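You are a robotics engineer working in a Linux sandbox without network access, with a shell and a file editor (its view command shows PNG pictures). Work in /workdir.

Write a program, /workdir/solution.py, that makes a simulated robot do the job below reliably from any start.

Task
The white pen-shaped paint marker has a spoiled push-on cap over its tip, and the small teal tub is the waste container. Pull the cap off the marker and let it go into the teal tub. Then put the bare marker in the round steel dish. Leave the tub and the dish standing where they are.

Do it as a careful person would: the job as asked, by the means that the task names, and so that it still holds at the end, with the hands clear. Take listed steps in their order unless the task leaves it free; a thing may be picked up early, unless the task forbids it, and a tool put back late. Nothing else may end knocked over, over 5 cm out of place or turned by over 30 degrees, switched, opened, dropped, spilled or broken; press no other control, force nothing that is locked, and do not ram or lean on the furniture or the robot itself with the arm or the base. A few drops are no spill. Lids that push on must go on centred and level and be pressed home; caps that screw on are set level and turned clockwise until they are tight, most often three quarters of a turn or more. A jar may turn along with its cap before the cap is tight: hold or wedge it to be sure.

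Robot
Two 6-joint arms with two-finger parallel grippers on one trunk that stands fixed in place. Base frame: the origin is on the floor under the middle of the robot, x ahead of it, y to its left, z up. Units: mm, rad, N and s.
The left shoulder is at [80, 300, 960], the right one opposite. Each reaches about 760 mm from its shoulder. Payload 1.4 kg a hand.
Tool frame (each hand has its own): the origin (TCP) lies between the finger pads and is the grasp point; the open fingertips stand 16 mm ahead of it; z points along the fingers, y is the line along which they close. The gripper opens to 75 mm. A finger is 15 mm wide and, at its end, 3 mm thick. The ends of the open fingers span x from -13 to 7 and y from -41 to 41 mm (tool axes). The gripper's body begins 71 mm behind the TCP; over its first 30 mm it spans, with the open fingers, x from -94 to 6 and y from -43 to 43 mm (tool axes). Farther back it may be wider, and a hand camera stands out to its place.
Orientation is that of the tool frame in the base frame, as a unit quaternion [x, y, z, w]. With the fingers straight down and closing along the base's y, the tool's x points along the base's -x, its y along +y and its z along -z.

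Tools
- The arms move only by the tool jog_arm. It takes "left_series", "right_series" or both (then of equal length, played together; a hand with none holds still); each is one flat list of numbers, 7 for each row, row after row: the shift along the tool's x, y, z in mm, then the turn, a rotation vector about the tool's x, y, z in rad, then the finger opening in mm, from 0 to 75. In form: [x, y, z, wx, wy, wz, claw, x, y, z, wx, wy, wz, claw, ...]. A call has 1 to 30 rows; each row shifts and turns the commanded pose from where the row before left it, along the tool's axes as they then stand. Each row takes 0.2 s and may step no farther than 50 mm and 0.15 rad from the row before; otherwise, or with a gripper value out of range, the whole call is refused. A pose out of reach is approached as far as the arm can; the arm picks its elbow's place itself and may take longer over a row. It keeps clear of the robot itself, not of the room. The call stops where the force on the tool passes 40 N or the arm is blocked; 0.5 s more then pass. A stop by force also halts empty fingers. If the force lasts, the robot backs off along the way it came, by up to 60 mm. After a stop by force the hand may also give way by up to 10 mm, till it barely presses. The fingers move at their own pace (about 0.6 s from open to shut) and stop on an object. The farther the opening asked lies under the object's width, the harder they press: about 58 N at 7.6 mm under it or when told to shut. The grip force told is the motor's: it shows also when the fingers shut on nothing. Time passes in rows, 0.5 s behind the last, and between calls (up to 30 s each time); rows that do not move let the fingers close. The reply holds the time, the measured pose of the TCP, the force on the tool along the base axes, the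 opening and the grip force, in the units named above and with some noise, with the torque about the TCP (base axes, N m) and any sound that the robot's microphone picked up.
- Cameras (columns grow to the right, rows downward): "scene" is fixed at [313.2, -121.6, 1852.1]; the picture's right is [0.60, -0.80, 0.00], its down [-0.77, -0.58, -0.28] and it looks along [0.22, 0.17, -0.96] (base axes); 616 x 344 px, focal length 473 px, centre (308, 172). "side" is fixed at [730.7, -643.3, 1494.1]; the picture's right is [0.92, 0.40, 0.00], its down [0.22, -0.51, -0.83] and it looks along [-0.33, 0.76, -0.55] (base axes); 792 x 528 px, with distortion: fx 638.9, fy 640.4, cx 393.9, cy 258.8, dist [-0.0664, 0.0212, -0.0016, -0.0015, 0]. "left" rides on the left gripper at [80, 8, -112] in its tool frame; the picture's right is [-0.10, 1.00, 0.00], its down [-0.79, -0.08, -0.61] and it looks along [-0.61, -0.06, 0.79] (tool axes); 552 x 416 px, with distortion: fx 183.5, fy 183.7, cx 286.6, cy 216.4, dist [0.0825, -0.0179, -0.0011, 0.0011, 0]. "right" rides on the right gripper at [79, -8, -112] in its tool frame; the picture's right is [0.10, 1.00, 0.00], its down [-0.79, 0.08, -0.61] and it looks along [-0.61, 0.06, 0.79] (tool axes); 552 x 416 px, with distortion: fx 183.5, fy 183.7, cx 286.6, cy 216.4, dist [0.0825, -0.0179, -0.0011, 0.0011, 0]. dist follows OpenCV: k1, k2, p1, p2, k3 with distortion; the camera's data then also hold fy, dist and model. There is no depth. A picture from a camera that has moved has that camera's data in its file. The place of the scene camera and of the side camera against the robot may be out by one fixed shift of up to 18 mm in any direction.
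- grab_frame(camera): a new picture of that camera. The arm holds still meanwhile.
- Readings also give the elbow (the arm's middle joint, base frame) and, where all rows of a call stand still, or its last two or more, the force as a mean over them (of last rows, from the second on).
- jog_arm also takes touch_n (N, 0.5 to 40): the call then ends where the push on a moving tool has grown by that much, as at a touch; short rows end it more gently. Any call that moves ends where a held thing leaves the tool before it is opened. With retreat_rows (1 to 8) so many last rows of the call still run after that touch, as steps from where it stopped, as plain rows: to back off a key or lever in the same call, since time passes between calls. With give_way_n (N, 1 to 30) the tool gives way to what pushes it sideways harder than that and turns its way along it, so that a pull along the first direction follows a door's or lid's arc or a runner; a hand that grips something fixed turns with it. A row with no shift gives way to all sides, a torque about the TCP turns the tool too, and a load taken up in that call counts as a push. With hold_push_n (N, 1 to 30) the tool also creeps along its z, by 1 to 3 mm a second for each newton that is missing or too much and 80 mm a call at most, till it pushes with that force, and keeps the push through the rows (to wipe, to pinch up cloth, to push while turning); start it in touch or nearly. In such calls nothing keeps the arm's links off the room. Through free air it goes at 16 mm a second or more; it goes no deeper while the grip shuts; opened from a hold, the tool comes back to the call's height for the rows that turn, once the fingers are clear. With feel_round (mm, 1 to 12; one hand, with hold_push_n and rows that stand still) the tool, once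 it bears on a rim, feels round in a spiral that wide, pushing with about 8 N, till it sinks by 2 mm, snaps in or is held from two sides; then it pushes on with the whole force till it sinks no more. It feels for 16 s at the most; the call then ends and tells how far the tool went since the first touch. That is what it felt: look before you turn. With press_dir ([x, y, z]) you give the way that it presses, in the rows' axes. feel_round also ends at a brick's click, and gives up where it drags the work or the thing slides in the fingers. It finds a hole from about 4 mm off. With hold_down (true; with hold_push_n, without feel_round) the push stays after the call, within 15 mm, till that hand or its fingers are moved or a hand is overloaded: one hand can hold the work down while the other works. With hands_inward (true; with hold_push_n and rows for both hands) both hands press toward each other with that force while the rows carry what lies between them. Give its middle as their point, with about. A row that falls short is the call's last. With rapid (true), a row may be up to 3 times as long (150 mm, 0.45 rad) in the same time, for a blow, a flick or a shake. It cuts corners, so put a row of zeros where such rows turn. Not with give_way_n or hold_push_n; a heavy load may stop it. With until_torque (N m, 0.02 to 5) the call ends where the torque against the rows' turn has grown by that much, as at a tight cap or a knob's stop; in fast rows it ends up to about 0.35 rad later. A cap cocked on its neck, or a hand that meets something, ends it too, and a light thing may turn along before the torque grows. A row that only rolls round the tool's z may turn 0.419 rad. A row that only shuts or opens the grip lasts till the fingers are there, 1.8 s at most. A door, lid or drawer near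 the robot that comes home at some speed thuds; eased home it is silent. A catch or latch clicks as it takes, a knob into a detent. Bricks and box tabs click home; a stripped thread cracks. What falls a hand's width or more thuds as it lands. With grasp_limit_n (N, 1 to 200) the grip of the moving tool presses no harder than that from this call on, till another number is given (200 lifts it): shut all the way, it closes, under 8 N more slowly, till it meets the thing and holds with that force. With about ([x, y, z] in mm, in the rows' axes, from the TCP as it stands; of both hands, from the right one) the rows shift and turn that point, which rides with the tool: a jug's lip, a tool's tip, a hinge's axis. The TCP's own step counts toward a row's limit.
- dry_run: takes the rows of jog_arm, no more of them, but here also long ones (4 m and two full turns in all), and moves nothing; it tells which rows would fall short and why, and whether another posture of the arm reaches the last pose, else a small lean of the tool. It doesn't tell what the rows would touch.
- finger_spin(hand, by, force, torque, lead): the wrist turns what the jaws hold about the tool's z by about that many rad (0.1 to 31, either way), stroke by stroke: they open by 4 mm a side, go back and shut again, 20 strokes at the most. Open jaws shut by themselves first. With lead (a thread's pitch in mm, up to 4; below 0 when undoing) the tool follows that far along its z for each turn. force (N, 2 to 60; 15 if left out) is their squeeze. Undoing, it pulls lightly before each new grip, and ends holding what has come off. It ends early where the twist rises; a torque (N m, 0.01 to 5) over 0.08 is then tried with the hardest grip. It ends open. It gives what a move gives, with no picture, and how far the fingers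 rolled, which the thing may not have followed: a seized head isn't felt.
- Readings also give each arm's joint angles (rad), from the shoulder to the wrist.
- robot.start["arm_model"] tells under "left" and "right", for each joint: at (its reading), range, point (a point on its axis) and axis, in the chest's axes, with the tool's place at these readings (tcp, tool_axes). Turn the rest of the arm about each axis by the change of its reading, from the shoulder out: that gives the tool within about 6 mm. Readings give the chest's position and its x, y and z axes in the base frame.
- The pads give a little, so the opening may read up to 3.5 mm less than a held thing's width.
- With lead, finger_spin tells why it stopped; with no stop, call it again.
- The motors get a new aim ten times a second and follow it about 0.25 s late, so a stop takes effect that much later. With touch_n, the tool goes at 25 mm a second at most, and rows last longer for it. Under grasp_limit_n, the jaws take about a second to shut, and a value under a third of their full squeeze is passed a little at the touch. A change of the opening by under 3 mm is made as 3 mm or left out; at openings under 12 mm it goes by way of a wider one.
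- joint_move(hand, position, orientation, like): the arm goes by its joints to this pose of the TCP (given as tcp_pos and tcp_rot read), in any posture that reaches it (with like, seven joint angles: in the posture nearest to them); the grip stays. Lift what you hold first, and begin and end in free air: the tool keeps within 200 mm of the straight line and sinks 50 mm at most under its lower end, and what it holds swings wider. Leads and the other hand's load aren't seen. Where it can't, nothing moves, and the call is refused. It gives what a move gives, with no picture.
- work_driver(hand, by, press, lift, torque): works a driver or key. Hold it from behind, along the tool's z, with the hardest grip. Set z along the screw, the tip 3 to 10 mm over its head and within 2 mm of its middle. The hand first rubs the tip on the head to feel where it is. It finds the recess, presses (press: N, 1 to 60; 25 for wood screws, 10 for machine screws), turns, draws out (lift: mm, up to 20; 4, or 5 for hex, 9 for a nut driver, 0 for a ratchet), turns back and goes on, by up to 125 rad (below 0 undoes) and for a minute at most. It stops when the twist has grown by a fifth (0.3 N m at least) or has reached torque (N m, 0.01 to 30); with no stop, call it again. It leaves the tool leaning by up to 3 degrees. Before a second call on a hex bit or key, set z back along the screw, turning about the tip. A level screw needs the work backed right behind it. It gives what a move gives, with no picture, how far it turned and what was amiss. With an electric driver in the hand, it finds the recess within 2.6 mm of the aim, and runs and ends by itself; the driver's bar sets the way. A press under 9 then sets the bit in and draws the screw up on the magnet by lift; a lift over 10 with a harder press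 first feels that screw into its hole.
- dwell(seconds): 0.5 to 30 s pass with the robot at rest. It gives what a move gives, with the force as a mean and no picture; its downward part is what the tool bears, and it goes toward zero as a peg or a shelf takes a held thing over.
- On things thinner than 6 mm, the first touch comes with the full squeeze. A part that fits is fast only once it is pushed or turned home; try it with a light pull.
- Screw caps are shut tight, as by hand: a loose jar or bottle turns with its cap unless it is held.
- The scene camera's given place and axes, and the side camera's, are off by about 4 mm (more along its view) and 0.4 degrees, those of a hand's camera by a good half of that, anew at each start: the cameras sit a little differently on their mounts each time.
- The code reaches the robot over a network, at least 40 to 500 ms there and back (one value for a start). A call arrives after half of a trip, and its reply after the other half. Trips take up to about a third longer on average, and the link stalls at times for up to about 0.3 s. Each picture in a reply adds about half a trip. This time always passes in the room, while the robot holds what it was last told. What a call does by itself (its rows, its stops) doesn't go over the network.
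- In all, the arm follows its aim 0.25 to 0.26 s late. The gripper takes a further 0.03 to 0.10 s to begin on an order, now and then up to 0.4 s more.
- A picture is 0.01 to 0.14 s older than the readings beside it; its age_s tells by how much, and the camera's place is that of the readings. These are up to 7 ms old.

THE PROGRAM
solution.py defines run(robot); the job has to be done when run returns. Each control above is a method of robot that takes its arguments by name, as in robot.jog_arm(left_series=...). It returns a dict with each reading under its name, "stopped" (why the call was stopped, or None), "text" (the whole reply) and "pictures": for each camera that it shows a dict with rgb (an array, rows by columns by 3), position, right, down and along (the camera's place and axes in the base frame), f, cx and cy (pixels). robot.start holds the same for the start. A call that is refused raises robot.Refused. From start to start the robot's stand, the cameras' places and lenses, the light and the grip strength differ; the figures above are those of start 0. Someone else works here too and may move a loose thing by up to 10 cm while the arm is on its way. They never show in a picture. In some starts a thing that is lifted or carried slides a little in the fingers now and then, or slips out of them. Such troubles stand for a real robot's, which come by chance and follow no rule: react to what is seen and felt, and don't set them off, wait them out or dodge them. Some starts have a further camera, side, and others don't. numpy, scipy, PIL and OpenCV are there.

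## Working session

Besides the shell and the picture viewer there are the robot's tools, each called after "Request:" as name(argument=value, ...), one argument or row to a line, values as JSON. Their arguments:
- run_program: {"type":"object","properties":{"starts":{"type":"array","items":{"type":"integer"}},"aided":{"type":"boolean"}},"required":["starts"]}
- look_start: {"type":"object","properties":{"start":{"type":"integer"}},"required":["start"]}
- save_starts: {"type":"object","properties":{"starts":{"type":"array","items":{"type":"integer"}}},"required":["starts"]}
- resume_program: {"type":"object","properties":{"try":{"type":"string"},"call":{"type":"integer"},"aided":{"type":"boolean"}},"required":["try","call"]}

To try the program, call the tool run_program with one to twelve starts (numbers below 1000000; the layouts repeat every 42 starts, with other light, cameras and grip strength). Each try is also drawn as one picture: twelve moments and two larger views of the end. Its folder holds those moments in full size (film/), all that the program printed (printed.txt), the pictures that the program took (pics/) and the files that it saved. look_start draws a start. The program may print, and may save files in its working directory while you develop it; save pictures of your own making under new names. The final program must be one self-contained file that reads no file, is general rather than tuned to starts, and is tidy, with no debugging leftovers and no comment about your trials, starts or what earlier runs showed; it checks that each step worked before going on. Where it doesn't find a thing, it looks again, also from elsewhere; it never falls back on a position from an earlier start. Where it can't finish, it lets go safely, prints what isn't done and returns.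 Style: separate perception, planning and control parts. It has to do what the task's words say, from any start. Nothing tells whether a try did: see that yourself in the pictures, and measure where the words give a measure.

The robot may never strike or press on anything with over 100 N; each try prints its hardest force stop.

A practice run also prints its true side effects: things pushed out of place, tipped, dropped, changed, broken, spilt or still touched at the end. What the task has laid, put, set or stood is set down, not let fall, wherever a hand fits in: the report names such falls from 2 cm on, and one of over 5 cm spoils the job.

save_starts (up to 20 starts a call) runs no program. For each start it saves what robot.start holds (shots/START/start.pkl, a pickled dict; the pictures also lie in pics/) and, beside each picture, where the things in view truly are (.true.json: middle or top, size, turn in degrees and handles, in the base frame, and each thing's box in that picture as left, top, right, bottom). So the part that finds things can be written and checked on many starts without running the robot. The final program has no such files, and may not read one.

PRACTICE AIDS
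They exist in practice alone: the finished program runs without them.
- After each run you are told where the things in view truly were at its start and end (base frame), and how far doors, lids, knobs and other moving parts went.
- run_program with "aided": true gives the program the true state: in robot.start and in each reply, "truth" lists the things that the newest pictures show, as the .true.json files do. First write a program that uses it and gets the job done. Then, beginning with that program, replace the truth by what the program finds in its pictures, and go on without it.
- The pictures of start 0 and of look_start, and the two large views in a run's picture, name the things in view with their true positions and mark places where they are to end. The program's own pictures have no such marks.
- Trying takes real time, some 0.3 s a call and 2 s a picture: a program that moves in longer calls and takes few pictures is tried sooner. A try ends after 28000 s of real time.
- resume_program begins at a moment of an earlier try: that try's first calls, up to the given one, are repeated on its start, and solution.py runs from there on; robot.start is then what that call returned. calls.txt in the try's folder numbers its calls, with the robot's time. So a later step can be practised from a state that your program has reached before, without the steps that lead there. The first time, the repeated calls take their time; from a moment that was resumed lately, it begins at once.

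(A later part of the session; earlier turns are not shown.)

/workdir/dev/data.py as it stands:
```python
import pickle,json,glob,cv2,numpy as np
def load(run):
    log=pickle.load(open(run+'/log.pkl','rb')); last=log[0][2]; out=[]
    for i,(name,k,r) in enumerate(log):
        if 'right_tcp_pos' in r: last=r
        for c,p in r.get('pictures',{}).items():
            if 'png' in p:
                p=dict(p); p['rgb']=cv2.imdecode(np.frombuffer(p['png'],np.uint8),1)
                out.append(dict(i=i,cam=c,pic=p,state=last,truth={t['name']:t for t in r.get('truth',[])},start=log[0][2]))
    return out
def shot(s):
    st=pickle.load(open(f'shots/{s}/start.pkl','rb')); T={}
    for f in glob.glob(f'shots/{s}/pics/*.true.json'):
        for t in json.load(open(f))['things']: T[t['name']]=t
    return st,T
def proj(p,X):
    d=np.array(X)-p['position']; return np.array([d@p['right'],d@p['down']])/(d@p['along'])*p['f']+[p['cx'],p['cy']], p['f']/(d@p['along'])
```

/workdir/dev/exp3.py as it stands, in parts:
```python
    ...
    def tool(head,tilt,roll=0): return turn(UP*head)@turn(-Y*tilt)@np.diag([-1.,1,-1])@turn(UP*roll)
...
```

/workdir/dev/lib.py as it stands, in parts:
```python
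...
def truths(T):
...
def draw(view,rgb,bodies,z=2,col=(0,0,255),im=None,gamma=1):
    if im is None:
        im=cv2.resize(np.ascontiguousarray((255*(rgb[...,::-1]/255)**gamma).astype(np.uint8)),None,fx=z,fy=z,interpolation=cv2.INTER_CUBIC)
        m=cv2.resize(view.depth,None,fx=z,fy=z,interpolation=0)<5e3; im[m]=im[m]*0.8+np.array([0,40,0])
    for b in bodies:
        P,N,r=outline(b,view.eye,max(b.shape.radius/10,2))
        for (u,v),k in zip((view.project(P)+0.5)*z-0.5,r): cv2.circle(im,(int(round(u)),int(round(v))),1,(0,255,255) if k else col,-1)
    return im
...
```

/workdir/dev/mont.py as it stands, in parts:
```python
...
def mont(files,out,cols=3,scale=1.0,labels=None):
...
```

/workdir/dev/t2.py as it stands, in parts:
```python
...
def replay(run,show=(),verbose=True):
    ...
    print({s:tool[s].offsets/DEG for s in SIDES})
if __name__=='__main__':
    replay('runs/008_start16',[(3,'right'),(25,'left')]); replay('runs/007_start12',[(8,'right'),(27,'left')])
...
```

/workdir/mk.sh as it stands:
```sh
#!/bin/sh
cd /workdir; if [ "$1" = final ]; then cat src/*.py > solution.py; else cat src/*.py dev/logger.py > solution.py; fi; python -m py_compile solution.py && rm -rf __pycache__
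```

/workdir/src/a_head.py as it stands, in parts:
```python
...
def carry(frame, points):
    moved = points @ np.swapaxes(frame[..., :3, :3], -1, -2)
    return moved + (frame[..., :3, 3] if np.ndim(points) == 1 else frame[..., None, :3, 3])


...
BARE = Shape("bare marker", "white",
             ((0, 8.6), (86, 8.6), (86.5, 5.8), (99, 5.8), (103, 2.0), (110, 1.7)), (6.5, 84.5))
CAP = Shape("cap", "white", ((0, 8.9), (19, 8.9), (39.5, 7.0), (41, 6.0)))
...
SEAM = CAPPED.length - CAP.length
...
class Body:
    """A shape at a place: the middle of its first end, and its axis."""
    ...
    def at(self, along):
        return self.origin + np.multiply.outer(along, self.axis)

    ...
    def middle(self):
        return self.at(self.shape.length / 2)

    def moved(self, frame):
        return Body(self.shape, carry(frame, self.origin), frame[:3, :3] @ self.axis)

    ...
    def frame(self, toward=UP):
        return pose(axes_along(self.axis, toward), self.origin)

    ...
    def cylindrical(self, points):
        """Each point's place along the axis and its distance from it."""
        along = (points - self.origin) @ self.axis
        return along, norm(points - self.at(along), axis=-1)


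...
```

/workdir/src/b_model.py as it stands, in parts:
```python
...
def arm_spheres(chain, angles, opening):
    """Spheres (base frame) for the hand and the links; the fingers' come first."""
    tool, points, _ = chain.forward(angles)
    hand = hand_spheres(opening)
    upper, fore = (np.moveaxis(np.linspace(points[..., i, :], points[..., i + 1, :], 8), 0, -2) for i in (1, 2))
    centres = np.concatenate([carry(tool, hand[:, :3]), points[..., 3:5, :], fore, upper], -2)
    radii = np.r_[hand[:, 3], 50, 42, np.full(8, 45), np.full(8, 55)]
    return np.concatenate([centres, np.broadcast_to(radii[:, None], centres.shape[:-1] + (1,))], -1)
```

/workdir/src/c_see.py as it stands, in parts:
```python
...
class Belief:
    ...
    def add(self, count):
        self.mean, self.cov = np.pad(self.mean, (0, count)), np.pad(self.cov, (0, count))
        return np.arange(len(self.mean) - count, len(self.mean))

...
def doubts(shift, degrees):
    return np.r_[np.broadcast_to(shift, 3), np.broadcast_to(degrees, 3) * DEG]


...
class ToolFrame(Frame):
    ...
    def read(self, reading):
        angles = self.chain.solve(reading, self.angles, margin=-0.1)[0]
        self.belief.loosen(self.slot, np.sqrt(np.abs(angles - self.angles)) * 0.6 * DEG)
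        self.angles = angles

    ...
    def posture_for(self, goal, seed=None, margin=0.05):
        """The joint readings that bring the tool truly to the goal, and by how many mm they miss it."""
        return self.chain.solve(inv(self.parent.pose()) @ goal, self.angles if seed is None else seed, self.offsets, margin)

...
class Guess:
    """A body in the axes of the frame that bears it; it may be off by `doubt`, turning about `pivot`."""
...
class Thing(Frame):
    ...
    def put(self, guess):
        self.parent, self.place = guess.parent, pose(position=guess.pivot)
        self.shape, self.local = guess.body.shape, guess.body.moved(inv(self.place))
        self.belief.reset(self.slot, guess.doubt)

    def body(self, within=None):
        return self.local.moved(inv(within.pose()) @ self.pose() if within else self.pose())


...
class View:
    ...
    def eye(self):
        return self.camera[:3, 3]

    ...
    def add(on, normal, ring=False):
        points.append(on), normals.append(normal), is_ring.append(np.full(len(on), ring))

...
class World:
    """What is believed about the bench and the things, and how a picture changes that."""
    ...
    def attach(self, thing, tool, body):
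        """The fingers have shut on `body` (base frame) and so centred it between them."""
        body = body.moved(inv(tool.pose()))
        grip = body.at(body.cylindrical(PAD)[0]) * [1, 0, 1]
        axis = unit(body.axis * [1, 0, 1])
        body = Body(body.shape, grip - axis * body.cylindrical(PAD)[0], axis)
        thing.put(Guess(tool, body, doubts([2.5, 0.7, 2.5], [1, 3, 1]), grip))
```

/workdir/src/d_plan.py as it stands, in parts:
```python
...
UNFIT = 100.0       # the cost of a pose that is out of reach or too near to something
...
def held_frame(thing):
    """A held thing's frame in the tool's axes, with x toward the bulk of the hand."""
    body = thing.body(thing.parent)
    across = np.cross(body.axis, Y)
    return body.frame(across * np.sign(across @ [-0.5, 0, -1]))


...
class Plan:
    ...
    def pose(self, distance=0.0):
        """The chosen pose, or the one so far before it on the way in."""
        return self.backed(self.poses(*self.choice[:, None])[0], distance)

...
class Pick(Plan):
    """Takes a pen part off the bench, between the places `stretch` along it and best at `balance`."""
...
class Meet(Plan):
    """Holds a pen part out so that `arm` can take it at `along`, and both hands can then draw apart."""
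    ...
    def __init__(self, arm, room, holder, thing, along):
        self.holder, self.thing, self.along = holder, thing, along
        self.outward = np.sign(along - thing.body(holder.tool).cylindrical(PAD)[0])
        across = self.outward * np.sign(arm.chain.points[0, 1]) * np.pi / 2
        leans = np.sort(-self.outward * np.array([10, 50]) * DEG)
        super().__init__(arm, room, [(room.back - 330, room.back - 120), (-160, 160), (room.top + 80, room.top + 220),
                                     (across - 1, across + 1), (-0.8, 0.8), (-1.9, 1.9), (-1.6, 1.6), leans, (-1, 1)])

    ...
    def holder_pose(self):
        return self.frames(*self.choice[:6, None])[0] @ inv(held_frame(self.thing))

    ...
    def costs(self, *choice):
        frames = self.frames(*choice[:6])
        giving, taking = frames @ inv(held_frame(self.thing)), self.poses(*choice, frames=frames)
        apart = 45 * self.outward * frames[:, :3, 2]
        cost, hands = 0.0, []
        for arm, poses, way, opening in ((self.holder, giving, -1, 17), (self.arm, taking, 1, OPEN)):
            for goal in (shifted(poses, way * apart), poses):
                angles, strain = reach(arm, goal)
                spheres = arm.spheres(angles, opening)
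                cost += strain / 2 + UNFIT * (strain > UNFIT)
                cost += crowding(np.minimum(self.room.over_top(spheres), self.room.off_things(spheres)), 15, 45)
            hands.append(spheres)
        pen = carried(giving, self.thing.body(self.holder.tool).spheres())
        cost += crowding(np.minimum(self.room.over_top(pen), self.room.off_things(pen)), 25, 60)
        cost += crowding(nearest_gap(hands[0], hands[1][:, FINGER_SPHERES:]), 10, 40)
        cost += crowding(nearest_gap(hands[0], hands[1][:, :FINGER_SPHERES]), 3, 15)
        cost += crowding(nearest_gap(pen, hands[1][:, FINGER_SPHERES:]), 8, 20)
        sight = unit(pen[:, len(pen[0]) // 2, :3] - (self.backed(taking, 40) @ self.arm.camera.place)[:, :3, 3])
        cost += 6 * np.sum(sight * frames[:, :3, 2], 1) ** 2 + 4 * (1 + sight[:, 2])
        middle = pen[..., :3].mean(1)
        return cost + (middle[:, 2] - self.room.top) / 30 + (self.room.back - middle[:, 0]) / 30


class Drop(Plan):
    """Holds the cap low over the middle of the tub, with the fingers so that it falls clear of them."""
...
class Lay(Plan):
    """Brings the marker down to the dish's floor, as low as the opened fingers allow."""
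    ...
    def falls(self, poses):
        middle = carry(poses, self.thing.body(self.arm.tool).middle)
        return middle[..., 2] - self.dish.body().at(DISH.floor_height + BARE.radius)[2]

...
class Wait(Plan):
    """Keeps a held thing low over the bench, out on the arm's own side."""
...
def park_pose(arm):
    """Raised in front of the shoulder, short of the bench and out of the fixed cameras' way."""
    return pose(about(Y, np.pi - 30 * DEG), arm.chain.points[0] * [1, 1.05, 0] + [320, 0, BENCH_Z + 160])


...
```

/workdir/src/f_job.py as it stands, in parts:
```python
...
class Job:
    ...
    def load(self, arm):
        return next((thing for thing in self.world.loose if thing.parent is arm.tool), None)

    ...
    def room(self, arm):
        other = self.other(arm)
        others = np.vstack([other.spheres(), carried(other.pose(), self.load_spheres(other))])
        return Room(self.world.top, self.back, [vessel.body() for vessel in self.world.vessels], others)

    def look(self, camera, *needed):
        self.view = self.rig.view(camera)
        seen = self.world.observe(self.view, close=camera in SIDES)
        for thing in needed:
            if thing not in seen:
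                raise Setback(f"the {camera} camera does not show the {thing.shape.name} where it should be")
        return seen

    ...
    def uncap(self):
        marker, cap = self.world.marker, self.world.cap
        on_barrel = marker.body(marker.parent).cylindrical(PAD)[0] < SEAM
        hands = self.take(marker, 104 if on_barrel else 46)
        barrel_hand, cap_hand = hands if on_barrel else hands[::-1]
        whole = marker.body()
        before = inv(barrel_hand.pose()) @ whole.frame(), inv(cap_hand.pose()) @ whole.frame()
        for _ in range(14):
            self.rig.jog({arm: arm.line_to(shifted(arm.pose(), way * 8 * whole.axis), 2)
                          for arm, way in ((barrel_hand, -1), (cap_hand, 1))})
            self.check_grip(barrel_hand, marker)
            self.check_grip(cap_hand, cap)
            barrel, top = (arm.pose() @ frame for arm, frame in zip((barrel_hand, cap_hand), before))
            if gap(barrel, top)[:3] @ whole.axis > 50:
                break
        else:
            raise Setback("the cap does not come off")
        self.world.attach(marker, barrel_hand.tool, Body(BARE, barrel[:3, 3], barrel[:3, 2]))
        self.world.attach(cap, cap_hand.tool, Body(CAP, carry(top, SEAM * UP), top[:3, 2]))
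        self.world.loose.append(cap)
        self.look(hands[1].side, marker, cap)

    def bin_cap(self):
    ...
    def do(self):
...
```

```bash
cd /workdir; cat runs/011_start16/out.txt; cat > dev/replay.py <<'E'
"""Replays a logged run through the current src (as long as the calls are of the same kind)."""
import os; os.environ['OMP_NUM_THREADS']=os.environ['OPENBLAS_NUM_THREADS']='1'
exec(open('dev/lib.py').read())
class End(BaseException): pass
class Fake:
    class Refused(Exception): pass
    def __init__(s,run,upto=10**9):
        s.log=pickle.load(open(run+'/log.pkl','rb')); s.i=0; s.upto=upto
        for _,_,r in s.log:
            for p in r.get('pictures',{}).values(): p['rgb']=cv2.imdecode(np.frombuffer(p['png'],np.uint8),1)
        s.start=s.log[0][2]
    def __getattr__(s,name):
        def call(**k):
            s.i+=1
            if s.i>=min(len(s.log),s.upto+1) or s.log[s.i][0]!=name: raise End(s.i,name)
            return s.log[s.i][2]
        return call
def job_at(run,upto):
    job=Job(Fake(run,upto))
    try: job.do()
    except End as e: print('ended',e)
    return job
E
cat > dev/t5.py <<'E'
exec(open('dev/replay.py').read())
job=job_at('runs/011_start16',19); L,R=job.arms; mk=job.world.marker
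t=time.time(); p=Meet(L,job.room(L),R,mk,104); np.set_printoptions(precision=2); print(p.cost,p.choice,time.time()-t, job.back)
print(held_frame(mk)); print(p.holder_pose())
E
python dev/t5.py
```

```text
 0 sc: tub 0.95/1.0/0, dish 0.93/1.0/1, mk* 0.95/1.0/0 [ 674. -155.  911.]e[ 9. -2.  2.]
 0 si: tub 0.98/1.0/1, dish 0.92/1.0/2, mk 0.97/0.7/2 [ 673. -159.  914.]e[ 8. -6.  5.]
 3 le: tub 0.87/1.0/1, dish 0.93/0.9/5, mk 0.61/0.7/1 [ 666. -158.  907.]e[ 1. -5. -2.]
 4 ri: tub 1.00/1.0/1, dish 0.66/0.9/0, mk 0.91/1.0/0 [ 666. -158.  906.]e[ 1. -5. -3.]
STEP pick call 4 t 5.4
PLAN Pick right 4.1 52 0.01 0.77 -0.27
PLAN Pick right 5.9 96 0.10 0.84 -0.97
 6 sc: tub 0.94/1.0/0, dish 0.93/1.0/1, mk 0.95/1.0/0 [ 666. -158.  907.]e[ 1. -5. -2.]
 7 ri: tub 0.99/1.0/1, dish 0.78/0.4/0, mk 0.95/1.0/3 [ 665. -156.  907.]e[-0. -3. -2.]
 11 ri: mk* 0.95/1.0/1, tub 1.00/1.0/5, dish 0.85/0.2/0!, mk 0.99/1.0/6 [ 663. -156.  909.]e[-2. -3.  0.]
 14 ri: tub 0.97/0.8/0, dish 0.81/0.2/0!, mk 1.00/1.0/2 [ 663. -155.  910.]e[-2. -2.  1.]
  grip right 0 16.2 [ 656. -158.  912.]
 19 ri: tub 0.99/1.0/14, dish 0.77/0.2/0!, mk 0.99/0.7/1 [ 636. -162.  957.]e[-4. -0.  0.]h45@56
STEP uncap call 19 t 30.5
Setback: the hands can't meet
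Setback: the hands can't meet
ended (20, 'grab_frame')
429.77059250613905 [ 661.83  148.38 1043.42    1.84    0.12   -1.42    0.8    -0.55   -0.82] 4.75156569480896 814.763712959566
[[ -0.71  -0.01  -0.7   37.51]
 [ -0.    -1.     0.01  -0.55]
 [ -0.7    0.01   0.71 -33.11]
 [  0.     0.     0.     1.  ]]
[[   0.86   -0.18    0.48  672.9 ]
 [  -0.48    0.08    0.87   95.68]
 [  -0.2    -0.98   -0.02 1037.62]
 [   0.      0.      0.      1.  ]]
```

```bash
cd /workdir; python - <<'E'
s=open('src/b_model.py').read()
a=s.index('    upper, fore = (np.moveaxis')
s=s[:a]+'''    forearm = np.moveaxis(np.linspace(points[..., 2, :], points[..., 3, :], 8), 0, -2)
    centres = np.concatenate([carry(tool, hand[:, :3]), points[..., 4:5, :], forearm], -2)
    radii = np.r_[hand[:, 3], 42, 60, np.full(7, 48)]
    return np.concatenate([centres, np.broadcast_to(radii[:, None], centres.shape[:-1] + (1,))], -1)
'''
s=s.replace("for the hand and the links;","for the hand, the wrist and the forearm;")
open('src/b_model.py','w').write(s)
E
python dev/t5.py; ./mk.sh
```

```text
ended (20, 'jog_arm')
10.85200038234955 [ 681.79  160.   1045.29    1.57   -0.17   -1.7     0.96   -0.33   -0.79] 3.4968221187591553 814.763712959566
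[[ -0.71  -0.01  -0.7   37.51]
 [ -0.    -1.     0.01  -0.55]
 [ -0.7    0.01   0.71 -33.11]
 [  0.     0.     0.     1.  ]]
[[   0.7     0.13    0.7   678.5 ]
 [  -0.68   -0.16    0.72  106.64]
 [   0.2    -0.98   -0.02 1054.04]
 [   0.      0.      0.      1.  ]]
```

Request:
run_program(
  starts=[16],
  aided=true,
)

```text
start 16: the program ran to its end; ended at 63 s after 39 calls; force stops 0; side effects: paint marker is still touched; paint marker/cap is still touched; picture: runs/012_start16/film.png
truly, at the start (base frame, mm): paint marker middle [665.0, -153.0, 909.0], turned -88.0 degrees; steel parts dish middle [610.0, 110.0, 921.0], turned -90.0 degrees; red screwdriver middle [640.0, -300.0, 906.0], turned -90.0 degrees; marker cap middle [717.0, -151.0, 909.0], turned -88.0 degrees; teal wash tub middle [670.0, -50.0, 935.0], turned -90.0 degrees
truly, at the end (base frame, mm): paint marker middle [698.0, 58.0, 1048.0], turned 9.0 degrees; steel parts dish middle [610.0, 110.0, 921.0], turned -90.0 degrees; marker cap middle [667.0, 216.0, 1045.0], turned 15.0 degrees; teal wash tub middle [670.0, -50.0, 935.0], turned -90.0 degrees; empty grease tub middle [872.0, -74.0, 974.0], turned -30.0 degrees; empty grease tub middle [872.0, -74.0, 965.0], turned -60.0 degrees; empty grease tub middle [872.0, -74.0, 956.0], turned -90.0 degrees; socket case lid middle [934.0, 188.0, 911.0], turned -15.0 degrees; rubber grommet middle [962.0, 77.0, 924.0], turned -91.0 degrees; small ring spanner middle [944.0, -18.0, 903.0], turned 82.0 degrees; 26 mm spacer ring middle [985.0, 110.0, 904.0], turned -91.0 degrees; gasket pouch middle [1031.0, 29.0, 984.0]; M6 x 36 hex bolt middle [934.0, 395.0, 908.0], turned -6.0 degrees; red screwdriver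 middle [640.0, -300.0, 906.0], turned -90.0 degrees; thread lock bottle middle [1005.0, 192.0, 908.0], turned -44.0 degrees; dust cap middle [1011.0, 143.0, 913.0], turned -91.0 degrees
truly, parts that move: counting scale tare button slides from 0 (shut) to 2 (open) mm: -0 at the start, -0 to -0 on the way, -0 at the end
Setback: the left camera does not show the bare marker where it should be
```

```bash
cd /workdir; tail -12 runs/012_start16/out.txt; cat > dev/pics.py <<'E'
import sys; sys.path.insert(0,'dev')
from data import load; from mont import mont
run,cols,scale=sys.argv[1],int(sys.argv[2]),float(sys.argv[3]); want=[int(a) for a in sys.argv[4:]]
L=[e for e in load(run) if e['i'] in want]
mont([e['pic']['rgb'][...,::-1].copy() for e in L],'dev/m1.png',cols,scale,[f"{e['i']} {e['cam']}" for e in L])
E
python dev/pics.py runs/012_start16 3 0.7 21 23 26 35 36 37
```

```text
  grip right 0 16.2 [ 656. -158.  913.]
 17 ri: tub 1.00/1.0/7, dish 0.83/0.2/0!, mk 0.93/0.7/1 [ 634. -160.  961.]e[-4. -2.  2.]h43@55
STEP uncap call 17 t 27.8
PLAN Meet left 11.4 671 156 1060 1.77 -0.02 -1.56 0.81 -0.47 -0.53
 19 ri: tub 0.00/0.0/0!, dish 0.90/0.7/2, mk 0.85/0.7/2 [ 683.  102. 1059.]e[-3. -7.  1.]h45@56
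 21 le: tub 0.00/0.0/0!, dish 0.96/0.8/1, mk 0.94/0.6/3 [ 684.  105. 1059.]e[-2. -4.  1.]h44@55
 23 le: tub 0.00/0.0/0!, dish 1.00/0.7/0, mk 0.99/0.7/1 [ 683.  106. 1059.]e[-3. -3.  1.]h44@54
 25 le: tub 0.00/0.0/0!, dish 0.98/0.6/0, mk 0.96/0.7/0 [ 683.  106. 1059.]e[-3. -3. -0.]h43@53
  grip left 0 16.8 [ 672.  152. 1060.]
  TEXT 34 ['heard: pop']
 35 le: tub 0.00/0.0/0!, dish 0.97/0.6/1, bare 0.97/0.2/1!, bare* 1.00/0.2/4!, cap 0.94/0.7/1 [ 696.   52. 1049.]e[-2. -5.  1.]h43@53 [ 664.  215. 1045.]e[-3. -2. -0.]h-26@10
Setback: the left camera does not show the bare marker where it should be
```

View /workdir/dev/m1.png

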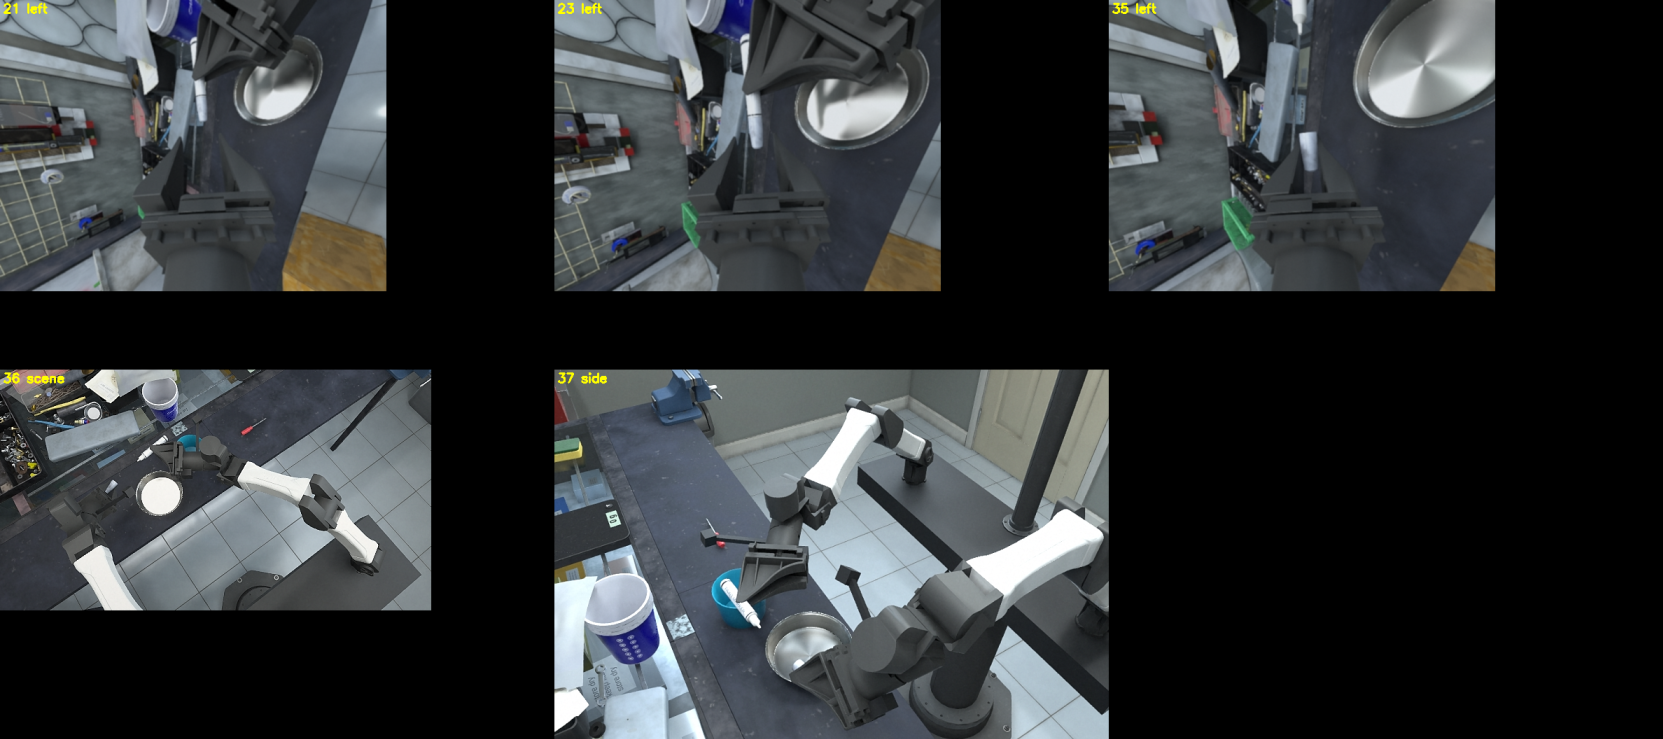

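```bash
cd /workdir; python - <<'E'
s=open('src/d_plan.py').read()
s=s.replace('''                cost += strain / 2 + UNFIT * (strain > UNFIT)
''','''                cost += strain + 2 * np.maximum(arm.chain.limits[2, 0] + 0.9 - angles[:, 2], 0) ** 2
''')
s=s.replace('''        return cost + (middle[:, 2] - self.room.top) / 30 + (self.room.back - middle[:, 0]) / 30
''','''        for vessel in self.room.vessels:
            cost += np.clip(vessel.shape.radius + 40 - vessel.cylindrical(middle)[1], 0, 60) / 20
        return cost + (middle[:, 2] - self.room.top) / 30 + ((self.room.back - 190 - middle[:, 0]) / 40) ** 2
''')
s=s.replace("(room.back - 330, room.back - 120), (-160, 160)","(room.back - 300, room.back - 140), (-200, 200)")
open('src/d_plan.py','w').write(s)
E
cat > dev/plans.py <<'E'
exec(open('dev/replay.py').read())
np.set_printoptions(precision=2)
class R0: pass
def setup(s,move={}):
    st,T=shot(s); r=R0(); r.start=st; job=Job(r); w=job.world; B=truths(T)
    for n in B:
        b=B[n].moved(move.get(n,np.eye(4))); getattr(w,n).put(Guess(w.bench,b,doubts(1,0),b.middle))
    job.back=B['marker'].middle[0]+140
    for a in job.arms: goto(a,park_pose(a))
    return job,w,B
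def goto(a,g): a.tool.angles=a.tool.posture_for(g,a.chain.ready)[0]; a.width=a.opening=20
def show(p,t): print('  ',type(p).__name__,p.arm.side,'%.1f'%p.cost,p.choice,'q',p.arm.tool.posture_for(p.pose(),p.arm.chain.ready)[0] if not isinstance(p,Meet) else '','%.1fs'%(time.time()-t)); return p
if __name__=='__main__':
  done=set()
  for s in range(20):
    job,w,B=setup(s); key=tuple(B['marker'].middle.round(-1))
    if key in done: continue
    done.add(key); L,R=job.arms; print(s,key)
    t=time.time(); p=show(Pick(R,job.room(R),w.marker,(22,58),52),t); goto(R,p.pose()); w.attach(w.marker,R.tool,w.marker.body())
    t=time.time(); p=show(Meet(L,job.room(L),R,w.marker,104),t); goto(R,p.holder_pose()); goto(L,p.pose()); print('      qR',R.tool.angles,'qL',L.tool.angles)
    b=w.marker.body(); w.attach(w.marker,R.tool,Body(BARE,b.origin,b.axis)); w.attach(w.cap,L.tool,Body(CAP,b.at(SEAM),b.axis)); w.loose.append(w.cap)
    t=time.time(); p=show(Wait(R,job.room(R),w.marker,np.array([job.back-150,B['tub'].origin[1]-220,950])),t); goto(R,p.pose())
    t=time.time(); p=show(Drop(L,job.room(L),w.tub,lambda:w.cap.body(L.tool)),t); goto(L,park_pose(L))
    t=time.time(); p=show(Lay(R,job.room(R),w.dish,w.marker),t); print('      fall',p.falls(p.pose()))
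E
python dev/plans.py
```

```text
0 (np.float64(620.0), np.float64(-150.0), np.float64(910.0))
   Pick right 1.3 [51.78  0.01  0.76 -0.16] q [0.3  0.68 1.31 0.4  1.75 0.2 ] 1.7s
   Meet left 6.5 [ 550.62    8.69 1014.85    1.03    0.1     0.23   -0.99   -0.23   -0.84] q  4.6s
      qR [ 0.34  0.63  1.03  0.84  0.91 -0.38] qL [0.39 0.61 1.16 0.66 1.32 1.4 ]
   Wait right 0.5 [ 0.23  0.18  6.33 -0.02  0.74 -0.02] q [0.07 0.58 1.28 0.54 1.63 0.04] 1.7s
   Drop left 6.5 [ 1.19 -0.45 91.47 -0.21  1.05  0.01] q [0.64 0.93 0.77 0.43 1.94 0.21] 1.7s
   Lay right 1.2 [ 0.65  0.07  0.04 -0.7  -0.93] q [0.68 0.96 0.79 0.56 1.57 0.05] 2.2s
      fall 3.4242322878011464
1 (np.float64(670.0), np.float64(-150.0), np.float64(910.0))
   Pick right 1.3 [52.08  0.01  0.76 -0.22] q [0.27 0.93 0.87 0.6  1.72 0.18] 1.8s
   Meet left 7.3 [ 597.47  -69.33 1033.3     1.57    0.41   -0.31   -0.84   -0.34   -0.55] q  4.6s
      qR [ 0.09  0.7   1.07  0.67  0.49 -1.11] qL [0.65 0.72 1.07 0.33 1.98 1.52]
   Wait right 0.5 [-0.04  0.53 11.75 -0.1   0.77  0.  ] q [0.08 0.82 0.87 0.7  1.69 0.13] 1.8s
   Drop left 6.8 [-1.39  1.75 95.27 -0.2   1.21  0.02] q [0.6  1.06 0.63 0.27 1.94 0.12] 1.7s
   Lay right 5.7 [ 0.57  0.22  0.11 -1.26 -0.9 ] q [0.62 1.05 0.69 0.42 1.54 0.1 ] 1.9s
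      fall 10.926766342533938
2 (np.float64(670.0), np.float64(-250.0), np.float64(910.0))
   Pick right 1.3 [51.74  0.    0.76 -0.43] q [0.08 0.82 1.08 0.48 1.6  0.04] 1.3s
   Meet left 6.6 [ 621.19  200.   1038.78    1.79    0.07   -1.44    0.77   -0.69   -0.67] q  3.2s
      qR [ 0.64  0.93  1.14 -0.45  1.22 -1.44] qL [-0.03  0.6   1.18  0.63  1.05  1.69]
   Wait right 0.5 [-0.07 -0.14  8.9   0.02  0.76 -0.  ] q [-0.14  0.85  0.83  0.72  1.46 -0.12] 1.4s
   Drop left 10.5 [ -5.92   5.44 133.27  -0.56   1.51  -0.28] q [ 0.64  1.17  0.57 -0.1   1.65  0.29] 1.1s
   Lay right 0.4 [ 0.49  0.02 -0.   -1.    0.26] q [0.52 0.93 0.84 0.59 1.59 0.02] 1.9s
      fall 0.9969396345792347
3 (np.float64(720.0), np.float64(-200.0), np.float64(910.0))
   Pick right 2.1 [32.67  0.    0.77 -0.27] q [0.17 1.05 0.65 0.68 1.66 0.1 ] 1.4s
   Meet left 7.1 [ 659.64  200.   1019.93    1.6    -0.13   -1.4     0.68   -0.48   -0.45] q  4.2s
      qR [ 0.65  0.99  0.92 -0.12  1.44 -1.57] qL [-0.04  0.8   0.96  0.62  0.99  1.65]
   Wait right 0.6 [-0.45 -0.14 11.33 -0.02  0.82 -0.16] q [-0.03  0.93  0.7   0.69  1.57 -0.16] 1.6s
   Drop left 12.7 [-11.27   8.   145.2   -0.41   1.66  -0.14] q [ 0.57  1.2   0.59 -0.31  1.73  0.12] 1.7s
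   Lay right 6.9 [-0.55 -0.42  1.    1.49  1.68] q [0.54 1.03 0.74 0.51 1.71 1.63] 1.5s
      fall 15.195923167722526
4 (np.float64(670.0), np.float64(-200.0), np.float64(910.0))
   Pick right 1.3 [52.04  0.03  0.76 -0.4 ] q [0.17 0.85 1.02 0.51 1.64 0.12] 1.1s
   Meet left 6.6 [ 587.91  200.   1035.17    1.7    -0.12   -1.51    1.07   -0.29   -0.82] q  3.3s
      qR [ 0.72  0.78  1.34 -0.42  1.41 -1.64] qL [0.01 0.6  1.04 1.   1.24 1.76]
   Wait right 0.5 [ 0.38 -0.42 10.3   0.06  0.72  0.1 ] q [-0.06  0.88  0.73  0.81  1.49  0.01] 1.4s
   Drop left 7.6 [ -1.51   0.45 106.67  -0.43   1.32  -0.21] q [0.61 1.1  0.62 0.11 1.74 0.25] 1.3s
   Lay right 2.0 [ 0.5   0.11  0.08 -0.09  2.61] q [0.58 0.99 0.75 0.52 1.57 0.11] 1.7s
      fall 5.48075651619024
```

```bash
cd /workdir; python - <<'E'
import pickle
r=pickle.load(open('runs/012_start16/log.pkl','rb'))[34][2]; print({k:v for k,v in r.items() if not k.startswith(('left_','right_','chest','text','truth'))})
s=open('src/d_plan.py').read()
s=s.replace('''        return cost + (middle[:, 2] - self.room.top) / 30 +''','''        cost += norm(middle - self.thing.body().middle, axis=1) / 90
        return cost + (middle[:, 2] - self.room.top) / 30 +''')
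open('src/d_plan.py','w').write(s)
s=open('src/f_job.py').read()
s=s.replace("        self.look(hands[1].side, marker, cap)\n","        self.look(hands[1].side)\n")
open('src/f_job.py','w').write(s)
E
./mk.sh
```

```text
{'stopped': None, 't': 59.3, "left joints allow a turn about the tool's z of": [0.698, -0.175], "right joints allow a turn about the tool's z of": [2.269, -0.349], 'heard': 'pop', 'pictures': {}}
```

Request:
run_program(
  starts=[3,12,14,25,31,37],
  aided=true,
)

```text
start 3: the program ran to its end; ended at 27 s after 15 calls; force stops 1, the hardest at 40 N; side effects: none; picture: runs/013_start3/film.png
truly, at the start (base frame, mm): paint marker middle [715.0, -203.0, 909.0], turned -88.0 degrees; steel parts dish middle [660.0, 60.0, 921.0], turned -90.0 degrees; red screwdriver middle [690.0, -350.0, 906.0], turned -90.0 degrees; teal wash tub middle [720.0, -100.0, 935.0], turned -90.0 degrees; marker cap middle [767.0, -201.0, 909.0], turned -88.0 degrees
truly, at the end (base frame, mm): paint marker middle [715.0, -203.0, 909.0], turned -88.0 degrees; steel parts dish middle [660.0, 60.0, 921.0], turned -90.0 degrees; marker cap middle [767.0, -201.0, 909.0], turned -88.0 degrees; teal wash tub middle [720.0, -100.0, 935.0], turned -90.0 degrees; red screwdriver middle [690.0, -350.0, 906.0], turned -90.0 degrees; empty grease tub middle [922.0, -124.0, 956.0], turned -90.0 degrees; empty grease tub middle [922.0, -124.0, 965.0], turned -60.0 degrees; empty grease tub middle [922.0, -124.0, 974.0], turned -30.0 degrees; small ring spanner middle [994.0, -68.0, 903.0], turned 82.0 degrees; fuse set box middle [915.0, -10.0, 715.0], turned -93.0 degrees; rubber grommet middle [1012.0, 27.0, 924.0], turned -91.0 degrees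; counting scale tare button middle [884.0, -555.0, 919.0], slid to -0.0 (shut 0.0, open 2.0); counting scale middle [970.0, -500.0, 909.0], turned -90.0 degrees; white packing bag middle [1100.0, -145.0, 1016.0]; inner tube carton middle [1115.0, -175.0, 958.0], turned -90.0 degrees; 26 mm spacer ring middle [1035.0, 60.0, 904.0], turned -91.0 degrees
truly, parts that move: counting scale tare button slides from 0 (shut) to 2 (open) mm: -0 at the start, -0 to -0 on the way, -0 at the end
Setback: a move was stopped: stopped in row 1 (right hand): the force on the tool passed its limit at 40 N (th

start 12: the program ran to its end; ended at 83 s after 39 calls; force stops 0; side effects: paint marker is still touched; paint marker/cap is still touched; picture: runs/013_start12/film.png
truly, at the start (base frame, mm): paint marker middle [665.0, -253.0, 909.0], turned -88.0 degrees; steel parts dish middle [610.0, 10.0, 921.0], turned -90.0 degrees; red screwdriver middle [640.0, -400.0, 906.0], turned -90.0 degrees; teal wash tub middle [670.0, -150.0, 935.0], turned -90.0 degrees; marker cap middle [717.0, -251.0, 909.0], turned -88.0 degrees
truly, at the end (base frame, mm): paint marker middle [672.0, -365.0, 965.0], turned -93.0 degrees; steel parts dish middle [610.0, 10.0, 921.0], turned -90.0 degrees; marker cap middle [639.0, -130.0, 1096.0], turned -14.0 degrees; red screwdriver middle [640.0, -400.0, 906.0], turned -90.0 degrees; teal wash tub middle [670.0, -150.0, 935.0], turned -90.0 degrees; empty grease tub middle [872.0, -174.0, 974.0], turned -30.0 degrees; empty grease tub middle [872.0, -174.0, 965.0], turned -60.0 degrees; empty grease tub middle [872.0, -174.0, 956.0], turned -90.0 degrees; counting scale tare button middle [834.0, -605.0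, 919.0], slid to -0.0 (shut 0.0, open 2.0); counting scale middle [920.0, -550.0, 909.0], turned -90.0 degrees; small ring spanner middle [944.0, -118.0, 903.0], turned 82.0 degrees; rubber grommet middle [962.0, -23.0, 924.0], turned -91.0 degrees; socket case lid middle [934.0, 88.0, 911.0], turned -15.0 degrees; gasket pouch middle [1031.0, -71.0, 984.0]; white packing bag middle [1050.0, -195.0, 1016.0]; inner tube carton middle [1065.0, -225.0, 958.0], turned -90.0 degrees
truly, parts that move: counting scale tare button slides from 0 (shut) to 2 (open) mm: -0 at the start, -0 to -0 on the way, -0 at the end
Setback: the left camera does not show the teal tub where it should be

start 14: the program ran to its end; ended at 96 s after 55 calls; force stops 0; side effects: paint marker is still touched; picture: runs/013_start14/film.png
truly, at the start (base frame, mm): paint marker middle [665.0, -203.0, 909.0], turned -88.0 degrees; steel parts dish middle [610.0, 60.0, 921.0], turned -90.0 degrees; red screwdriver middle [640.0, -350.0, 906.0], turned -90.0 degrees; marker cap middle [717.0, -201.0, 909.0], turned -88.0 degrees; teal wash tub middle [670.0, -100.0, 935.0], turned -90.0 degrees
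truly, at the end (base frame, mm): paint marker middle [605.0, 56.0, 954.0], turned -42.0 degrees; steel parts dish middle [610.0, 60.0, 921.0], turned -90.0 degrees; marker cap middle [664.0, -82.0, 913.0], turned 53.0 degrees; teal wash tub middle [670.0, -100.0, 935.0], turned -90.0 degrees; empty grease tub middle [872.0, -124.0, 965.0], turned -60.0 degrees; empty grease tub middle [872.0, -124.0, 956.0], turned -90.0 degrees; empty grease tub middle [872.0, -124.0, 974.0], turned -30.0 degrees; socket case lid middle [934.0, 138.0, 911.0], turned -15.0 degrees; rubber grommet middle [962.0, 27.0, 924.0], turned -91.0 degrees; fuse set box middle [865.0, -10.0, 715.0], turned -93.0 degrees; small ring spanner middle [944.0, -68.0, 903.0], turned 82.0 degrees; air filter box middle [875.0, 140.0, 725.0], turned -94.0 degrees; red screwdriver middle [640.0, -350.0, 906.0], turned -90.0 degrees; 26 mm spacer ring middle [985.0, 60.0, 904.0], turned -91.0 degrees; 36 mm spacer ring middle [984.0, 65.0, 901.0], turned -90.0 degrees; thread lock bottle middle [1005.0, 142.0, 908.0], turned -44.0 degrees
truly, parts that move: counting scale tare button slides from 0 (shut) to 2 (open) mm: -0 at the start, -0 to -0 on the way, -0 at the end
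Setback: the right camera does not show the steel dish where it should be

start 25: the program ran to its end; ended at 78 s after 44 calls; force stops 0; side effects: paint marker is still touched; paint marker/cap is still touched; picture: runs/013_start25/film.png
truly, at the start (base frame, mm): paint marker middle [715.0, -203.0, 909.0], turned -88.0 degrees; steel parts dish middle [660.0, 60.0, 921.0], turned -90.0 degrees; red screwdriver middle [690.0, -350.0, 906.0], turned -90.0 degrees; teal wash tub middle [720.0, -100.0, 935.0], turned -90.0 degrees; marker cap middle [767.0, -201.0, 909.0], turned -88.0 degrees
truly, at the end (base frame, mm): paint marker middle [715.0, -321.0, 961.0], turned -82.0 degrees; steel parts dish middle [660.0, 60.0, 921.0], turned -90.0 degrees; marker cap middle [674.0, -83.0, 1093.0], turned -71.0 degrees; red screwdriver middle [690.0, -350.0, 906.0], turned -90.0 degrees; teal wash tub middle [720.0, -100.0, 935.0], turned -90.0 degrees; empty grease tub middle [922.0, -124.0, 974.0], turned -30.0 degrees; empty grease tub middle [922.0, -124.0, 965.0], turned -60.0 degrees; empty grease tub middle [922.0, -124.0, 956.0], turned -90.0 degrees; counting scale tare button middle [884.0, -555.0, 919.0], slid to -0.0 (shut 0.0, open 2.0); counting scale middle [970.0, -500.0, 909.0], turned -90.0 degrees; small ring spanner middle [994.0, -68.0, 903.0], turned 82.0 degrees; rubber grommet middle [1012.0, 27.0, 924.0], turned -91.0 degrees; socket case lid middle [984.0, 138.0, 911.0], turned -15.0 degrees; gasket pouch middle [1081.0, -21.0, 984.0]; white packing bag middle [1100.0, -145.0, 1016.0]; black tub middle [1084.0, -18.0, 942.0], turned -90.0 degrees
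truly, parts that move: counting scale tare button slides from 0 (shut) to 2 (open) mm: -0 at the start, -0 to -0 on the way, -0 at the end
Setback: the left camera does not show the teal tub where it should be

start 31: the program ran to its end; ended at 101 s after 67 calls; force stops 0; side effects: paint marker is still touched; picture: runs/013_start31/film.png
truly, at the start (base frame, mm): paint marker middle [665.0, -203.0, 909.0], turned -88.0 degrees; steel parts dish middle [610.0, 60.0, 921.0], turned -90.0 degrees; red screwdriver middle [640.0, -350.0, 906.0], turned -90.0 degrees; marker cap middle [717.0, -201.0, 909.0], turned -88.0 degrees; teal wash tub middle [670.0, -100.0, 935.0], turned -90.0 degrees
truly, at the end (base frame, mm): paint marker middle [612.0, 60.0, 942.0], turned -52.0 degrees; steel parts dish middle [610.0, 60.0, 921.0], turned -90.0 degrees; marker cap middle [651.0, -104.0, 913.0], turned -117.0 degrees; teal wash tub middle [670.0, -100.0, 935.0], turned -90.0 degrees; empty grease tub middle [872.0, -124.0, 956.0], turned -90.0 degrees; empty grease tub middle [872.0, -124.0, 965.0], turned -60.0 degrees; empty grease tub middle [872.0, -124.0, 974.0], turned -30.0 degrees; socket case lid middle [934.0, 138.0, 911.0], turned -15.0 degrees; fuse set box middle [865.0, -10.0, 715.0], turned -93.0 degrees; rubber grommet middle [962.0, 27.0, 924.0], turned -91.0 degrees; air filter box middle [875.0, 140.0, 725.0], turned -94.0 degrees; small ring spanner middle [944.0, -68.0, 903.0], turned 82.0 degrees; 26 mm spacer ring middle [985.0, 60.0, 904.0], turned -91.0 degrees; red screwdriver middle [640.0, -350.0, 906.0], turned -90.0 degrees; thread lock bottle middle [1005.0, 142.0, 908.0], turned -44.0 degrees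; dust cap middle [1011.0, 93.0, 913.0], turned -91.0 degrees
truly, parts that move: counting scale tare button slides from 0 (shut) to 2 (open) mm: -0 at the start, -0 to -0 on the way, -0 at the end
Setback: the right camera does not show the steel dish where it should be

start 37: the program ran to its end; ended at 110 s after 58 calls; force stops 0; side effects: paint marker is still touched; picture: runs/013_start37/film.png
truly, at the start (base frame, mm): paint marker middle [665.0, -203.0, 909.0], turned -88.0 degrees; steel parts dish middle [610.0, 60.0, 921.0], turned -90.0 degrees; red screwdriver middle [640.0, -350.0, 906.0], turned -90.0 degrees; marker cap middle [717.0, -201.0, 909.0], turned -88.0 degrees; teal wash tub middle [670.0, -100.0, 935.0], turned -90.0 degrees
truly, at the end (base frame, mm): paint marker middle [612.0, 60.0, 941.0], turned -42.0 degrees; steel parts dish middle [610.0, 60.0, 921.0], turned -90.0 degrees; marker cap middle [656.0, -99.0, 924.0], turned -9.0 degrees; teal wash tub middle [670.0, -100.0, 935.0], turned -90.0 degrees; empty grease tub middle [872.0, -124.0, 956.0], turned -90.0 degrees; empty grease tub middle [872.0, -124.0, 965.0], turned -60.0 degrees; empty grease tub middle [872.0, -124.0, 974.0], turned -30.0 degrees; socket case lid middle [934.0, 138.0, 911.0], turned -15.0 degrees; fuse set box middle [865.0, -10.0, 715.0], turned -93.0 degrees; rubber grommet middle [962.0, 27.0, 924.0], turned -91.0 degrees; air filter box middle [875.0, 140.0, 725.0], turned -94.0 degrees; small ring spanner middle [944.0, -68.0, 903.0], turned 82.0 degrees; 26 mm spacer ring middle [985.0, 60.0, 904.0], turned -91.0 degrees; red screwdriver middle [640.0, -350.0, 906.0], turned -90.0 degrees; thread lock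 bottle middle [1005.0, 142.0, 908.0], turned -44.0 degrees; dust cap middle [1011.0, 93.0, 913.0], turned -91.0 degrees
truly, parts that move: counting scale tare button slides from 0 (shut) to 2 (open) mm: -0 at the start, -0 to -0 on the way, -0 at the end
Setback: the right camera does not show the steel dish where it should be
```

```bash
cd /workdir; cut -c1-260 runs/013_start3/out.txt | tail -8; cat > dev/calls.py <<'E'
import pickle,sys,numpy as np
np.set_printoptions(precision=2,suppress=True,linewidth=200)
log=pickle.load(open(sys.argv[1]+'/log.pkl','rb'))
for i in range(int(sys.argv[2]),min(len(log),int(sys.argv[3])+1)):
    n,k,r=log[i]
    if n=='jog_arm':
        for s in ('left','right'):
            if s+'_series' in k:
                a=np.reshape(k[s+'_series'],(-1,7)); print(i,r['t'],s[0],len(a),a[:,:6].sum(0),a[-1,6],'->',r[s+'_tcp_pos'],r[s+'_ft_force'],r[s+'_gripper_width'],np.array(r[s+'_joint angles'])[[0,1,3,4,5,6]])
E
python dev/calls.py runs/013_start3 5 12; for s in 12 25 14 31 37; do echo == $s; tail -5 runs/013_start$s/out.txt | cut -c1-230; done
```

```text
 4 ri: tub 0.98/0.5/1, dish 0.64/1.0/2, mk 0.61/0.4/0 [ 712. -204.  906.]e[-3. -1. -3.]
STEP pick call 4 t 5.5
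PLAN Pick right 2.1 40 -0.01 0.78 -0.67
 6 sc: tub 0.96/1.0/0, dish 0.98/1.0/1, mk 0.90/1.0/0 [ 712. -204.  907.]e[-3. -1. -2.]
 7 ri: tub 0.98/0.8/4, dish 0.53/0.5/1!, mk 0.98/1.0/3 [ 712. -207.  906.]e[-3. -4. -3.]
 9 ri: mk* 0.98/1.0/2, tub 1.00/0.9/1, dish 0.89/0.3/1, mk 1.00/1.0/4 [ 711. -208.  907.]e[-4. -5. -2.]
  TEXT 11 ['stops so far: 1, the hardest at 40 N', 'stopped in row 1 (right hand): the force on the tool passed its limit at 40 N (the readings are from after the stop); the commanded pose is now the measured one']
Setback: a move was stopped: stopped in row 1 (right hand): the force on the tool passed its limit at 40 N (the readings are from after the stop); the commanded pose is now the measured one
5 17.5 r 11 [-162.13   92.81  195.25    0.01   -0.05    0.01] 44.0 -> [620.5, -227.1, 973.4] [8.2, 0.7, 1.5] 43.9 [0.14 0.98 0.46 1.14 1.66 0.13]
8 21.1 r 7 [-40.31  24.46  40.91  -0.04  -0.23   0.03] 44.0 -> [677.0, -202.0, 968.3] [-6.1, -0.5, -1.8] 43.9 [0.17 0.98 0.59 0.78 1.66 0.15]
10 23.3 r 4 [16.71 -2.64 33.13  0.   -0.01  0.01] 44.0 -> [691.2, -201.3, 938.2] [3.4, -0.2, 1.5] 43.9 [0.17 1.02 0.65 0.66 1.67 0.16]
11 24.6 r 1 [ 4.31 -2.06  1.79 -0.    0.01 -0.  ] 44.0 -> [689.9, -201.4, 921.8] [0.2, 0.2, 0.4] 43.9 [0.17 1.02 0.71 0.62 1.67 0.15]
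== 12
PLAN Wait right 0.5 -0.46 -0.52 9 -0.02 0.75 0.05
 33 sc: tub 1.00/0.6/0, dish 0.87/0.8/1 [ 661. -373.  962.]e[-11.  -8.  -3.]h43@50 [ 593. -164. 1022.]e[-26. -13.  -4.]h-122@9
PLAN Drop left 8.5 -1.67 2.39 120 -0.42 1.52 -0.08
 35 le: tub 0.00/0.2/0!, dish 0.00/0.0/0!, bare 0.86/0.5/4, cap 0.64/0.9/3!, cap* 0.64/0.9/3 [ 659. -375.  958.]e[-13. -10.  -7.]h44@52 [ 623. -133. 1080.]e[-16.  -3. -16.]h-124@12
Setback: the left camera does not show the teal tub where it should be
== 25
PLAN Wait right 0.6 0.04 -0.02 13 0.05 0.82 -0.05
 38 sc: tub 0.95/0.9/0, dish 0.89/0.8/1 [ 716. -324.  965.]e[ 1. -3.  4.]h44@32 [632. -94. 979.]e[ 3. -3.  0.]h-31@10
PLAN Drop left 12.7 -11 5 150 -0.48 1.66 -0.08
 40 le: tub 0.00/0.0/0!, dish 0.00/0.0/0!, bare 0.00/0.2/0!, bare* 0.67/0.5/7, cap 0.15/0.5/1!, cap* 0.48/0.8/1! [ 727. -319.  970.]e[12.  2.  9.]h40@21 [ 677.  -88. 1090.]e[ 3. -5. -3.]h-31@10
Setback: the left camera does not show the teal tub where it should be
== 14
PLAN Lay right 1.9 0.34 0.08 0.18 0.61 2.05
 46 ri: tub 0.99/1.0/2, dish 0.96/1.0/1, bare 0.95/0.7/1 [ 569.   35. 1049.]e[-4. -1.  2.]h45@58
 48 ri: tub 0.98/0.6/0, dish 0.63/1.0/2, bare 0.77/0.7/0!, bare* 0.90/1.0/13 [600.  60. 953.]e[ -5.   2. -17.]h65@53
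 51 ri: tub 1.00/0.6/1, dish 0.16/1.0/1!, dish 0.18/1.0/1!, bare 0.00/0.0/0!, bare* 0.80/0.2/9! [605.  60. 938.]e[  0.   4. -16.]h65@53
Setback: the right camera does not show the steel dish where it should be
== 31
PLAN Lay right 1.4 0.56 0.08 -0.02 -0.31 -1.07
 56 ri: tub 1.00/0.8/7, dish 0.93/1.0/9, bare 0.94/0.8/2 [ 559.   28. 1034.]e[-9.  4.  4.]h44@54
 59 ri: tub 1.00/0.4/2, dish 0.65/1.0/7, bare 0.90/0.8/1 [602.  58. 983.]e[-9.  1.  4.]h45@54
 63 ri: tub 1.00/0.5/1, dish 0.34/0.9/3!, dish* 0.39/0.6/2!, bare 0.78/0.6/1!, bare* 0.83/0.7/5 [593.  57. 951.]e[-19.  -3.  10.]h51@64
Setback: the right camera does not show the steel dish where it should be
== 37
PLAN Lay right 1.8 0.79 0.07 -0.22 -0.53 -1.12
 47 ri: tub 0.98/0.4/0, dish 0.96/1.0/1, bare 0.98/0.6/2 [ 569.   37. 1037.]e[-5.  3. -1.]h45@56
 49 ri: tub 1.00/0.3/1!, dish 0.62/1.0/2, bare 0.75/0.7/1!, bare* 0.75/0.7/1 [601.  58. 970.]e[-6.  3. -1.]h45@56
 54 ri: tub 0.94/0.4/1, dish 0.39/0.9/2!, dish* 0.13/0.7/1!, bare 0.82/0.6/0 [604.  61. 939.]e[-8.  1. -1.]h45@57
Setback: the right camera does not show the steel dish where it should be
```

```bash
cd /workdir; cat > dev/over.py <<'E'
exec(open('dev/replay.py').read())
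# usage: over.py cols scale run:call,call ...
ims=[];lab=[]
for spec in sys.argv[3:]:
    run,calls=spec.split(':'); calls=[int(c) for c in calls.split(',')]; job=Job(Fake('runs/'+run,max(calls))); f=World.observe
    def obs(w,v,*a,**k):
        r=f(w,v,*a,**k); i=job.rig.robot.i
        if i in calls:
            p=next(iter(job.rig.robot.log[i][2]['pictures'].values())); v.camera=v.frame.pose()
            ims.append(draw(v,p['rgb'],[t.body() for t in w.vessels+w.loose if t.parent],2,gamma=0.8)); lab.append(f'{run} {i}')
        return r
    World.observe=obs
    try: job.do()
    except End: pass
    World.observe=f
mont(ims,'dev/m1.png',int(sys.argv[1]),float(sys.argv[2]),lab)
E
sed -i 's/im\[m\]=im\[m\]\*0.8+np.array(\[0,40,0\])/im[m]=im[m]*0.9+np.array([0,15,0])/' dev/lib.py
python dev/over.py 3 0.45 013_start14:46,48,51 013_start31:63 013_start12:35 013_start25:40 >/dev/null
```

```text
(no output)
```

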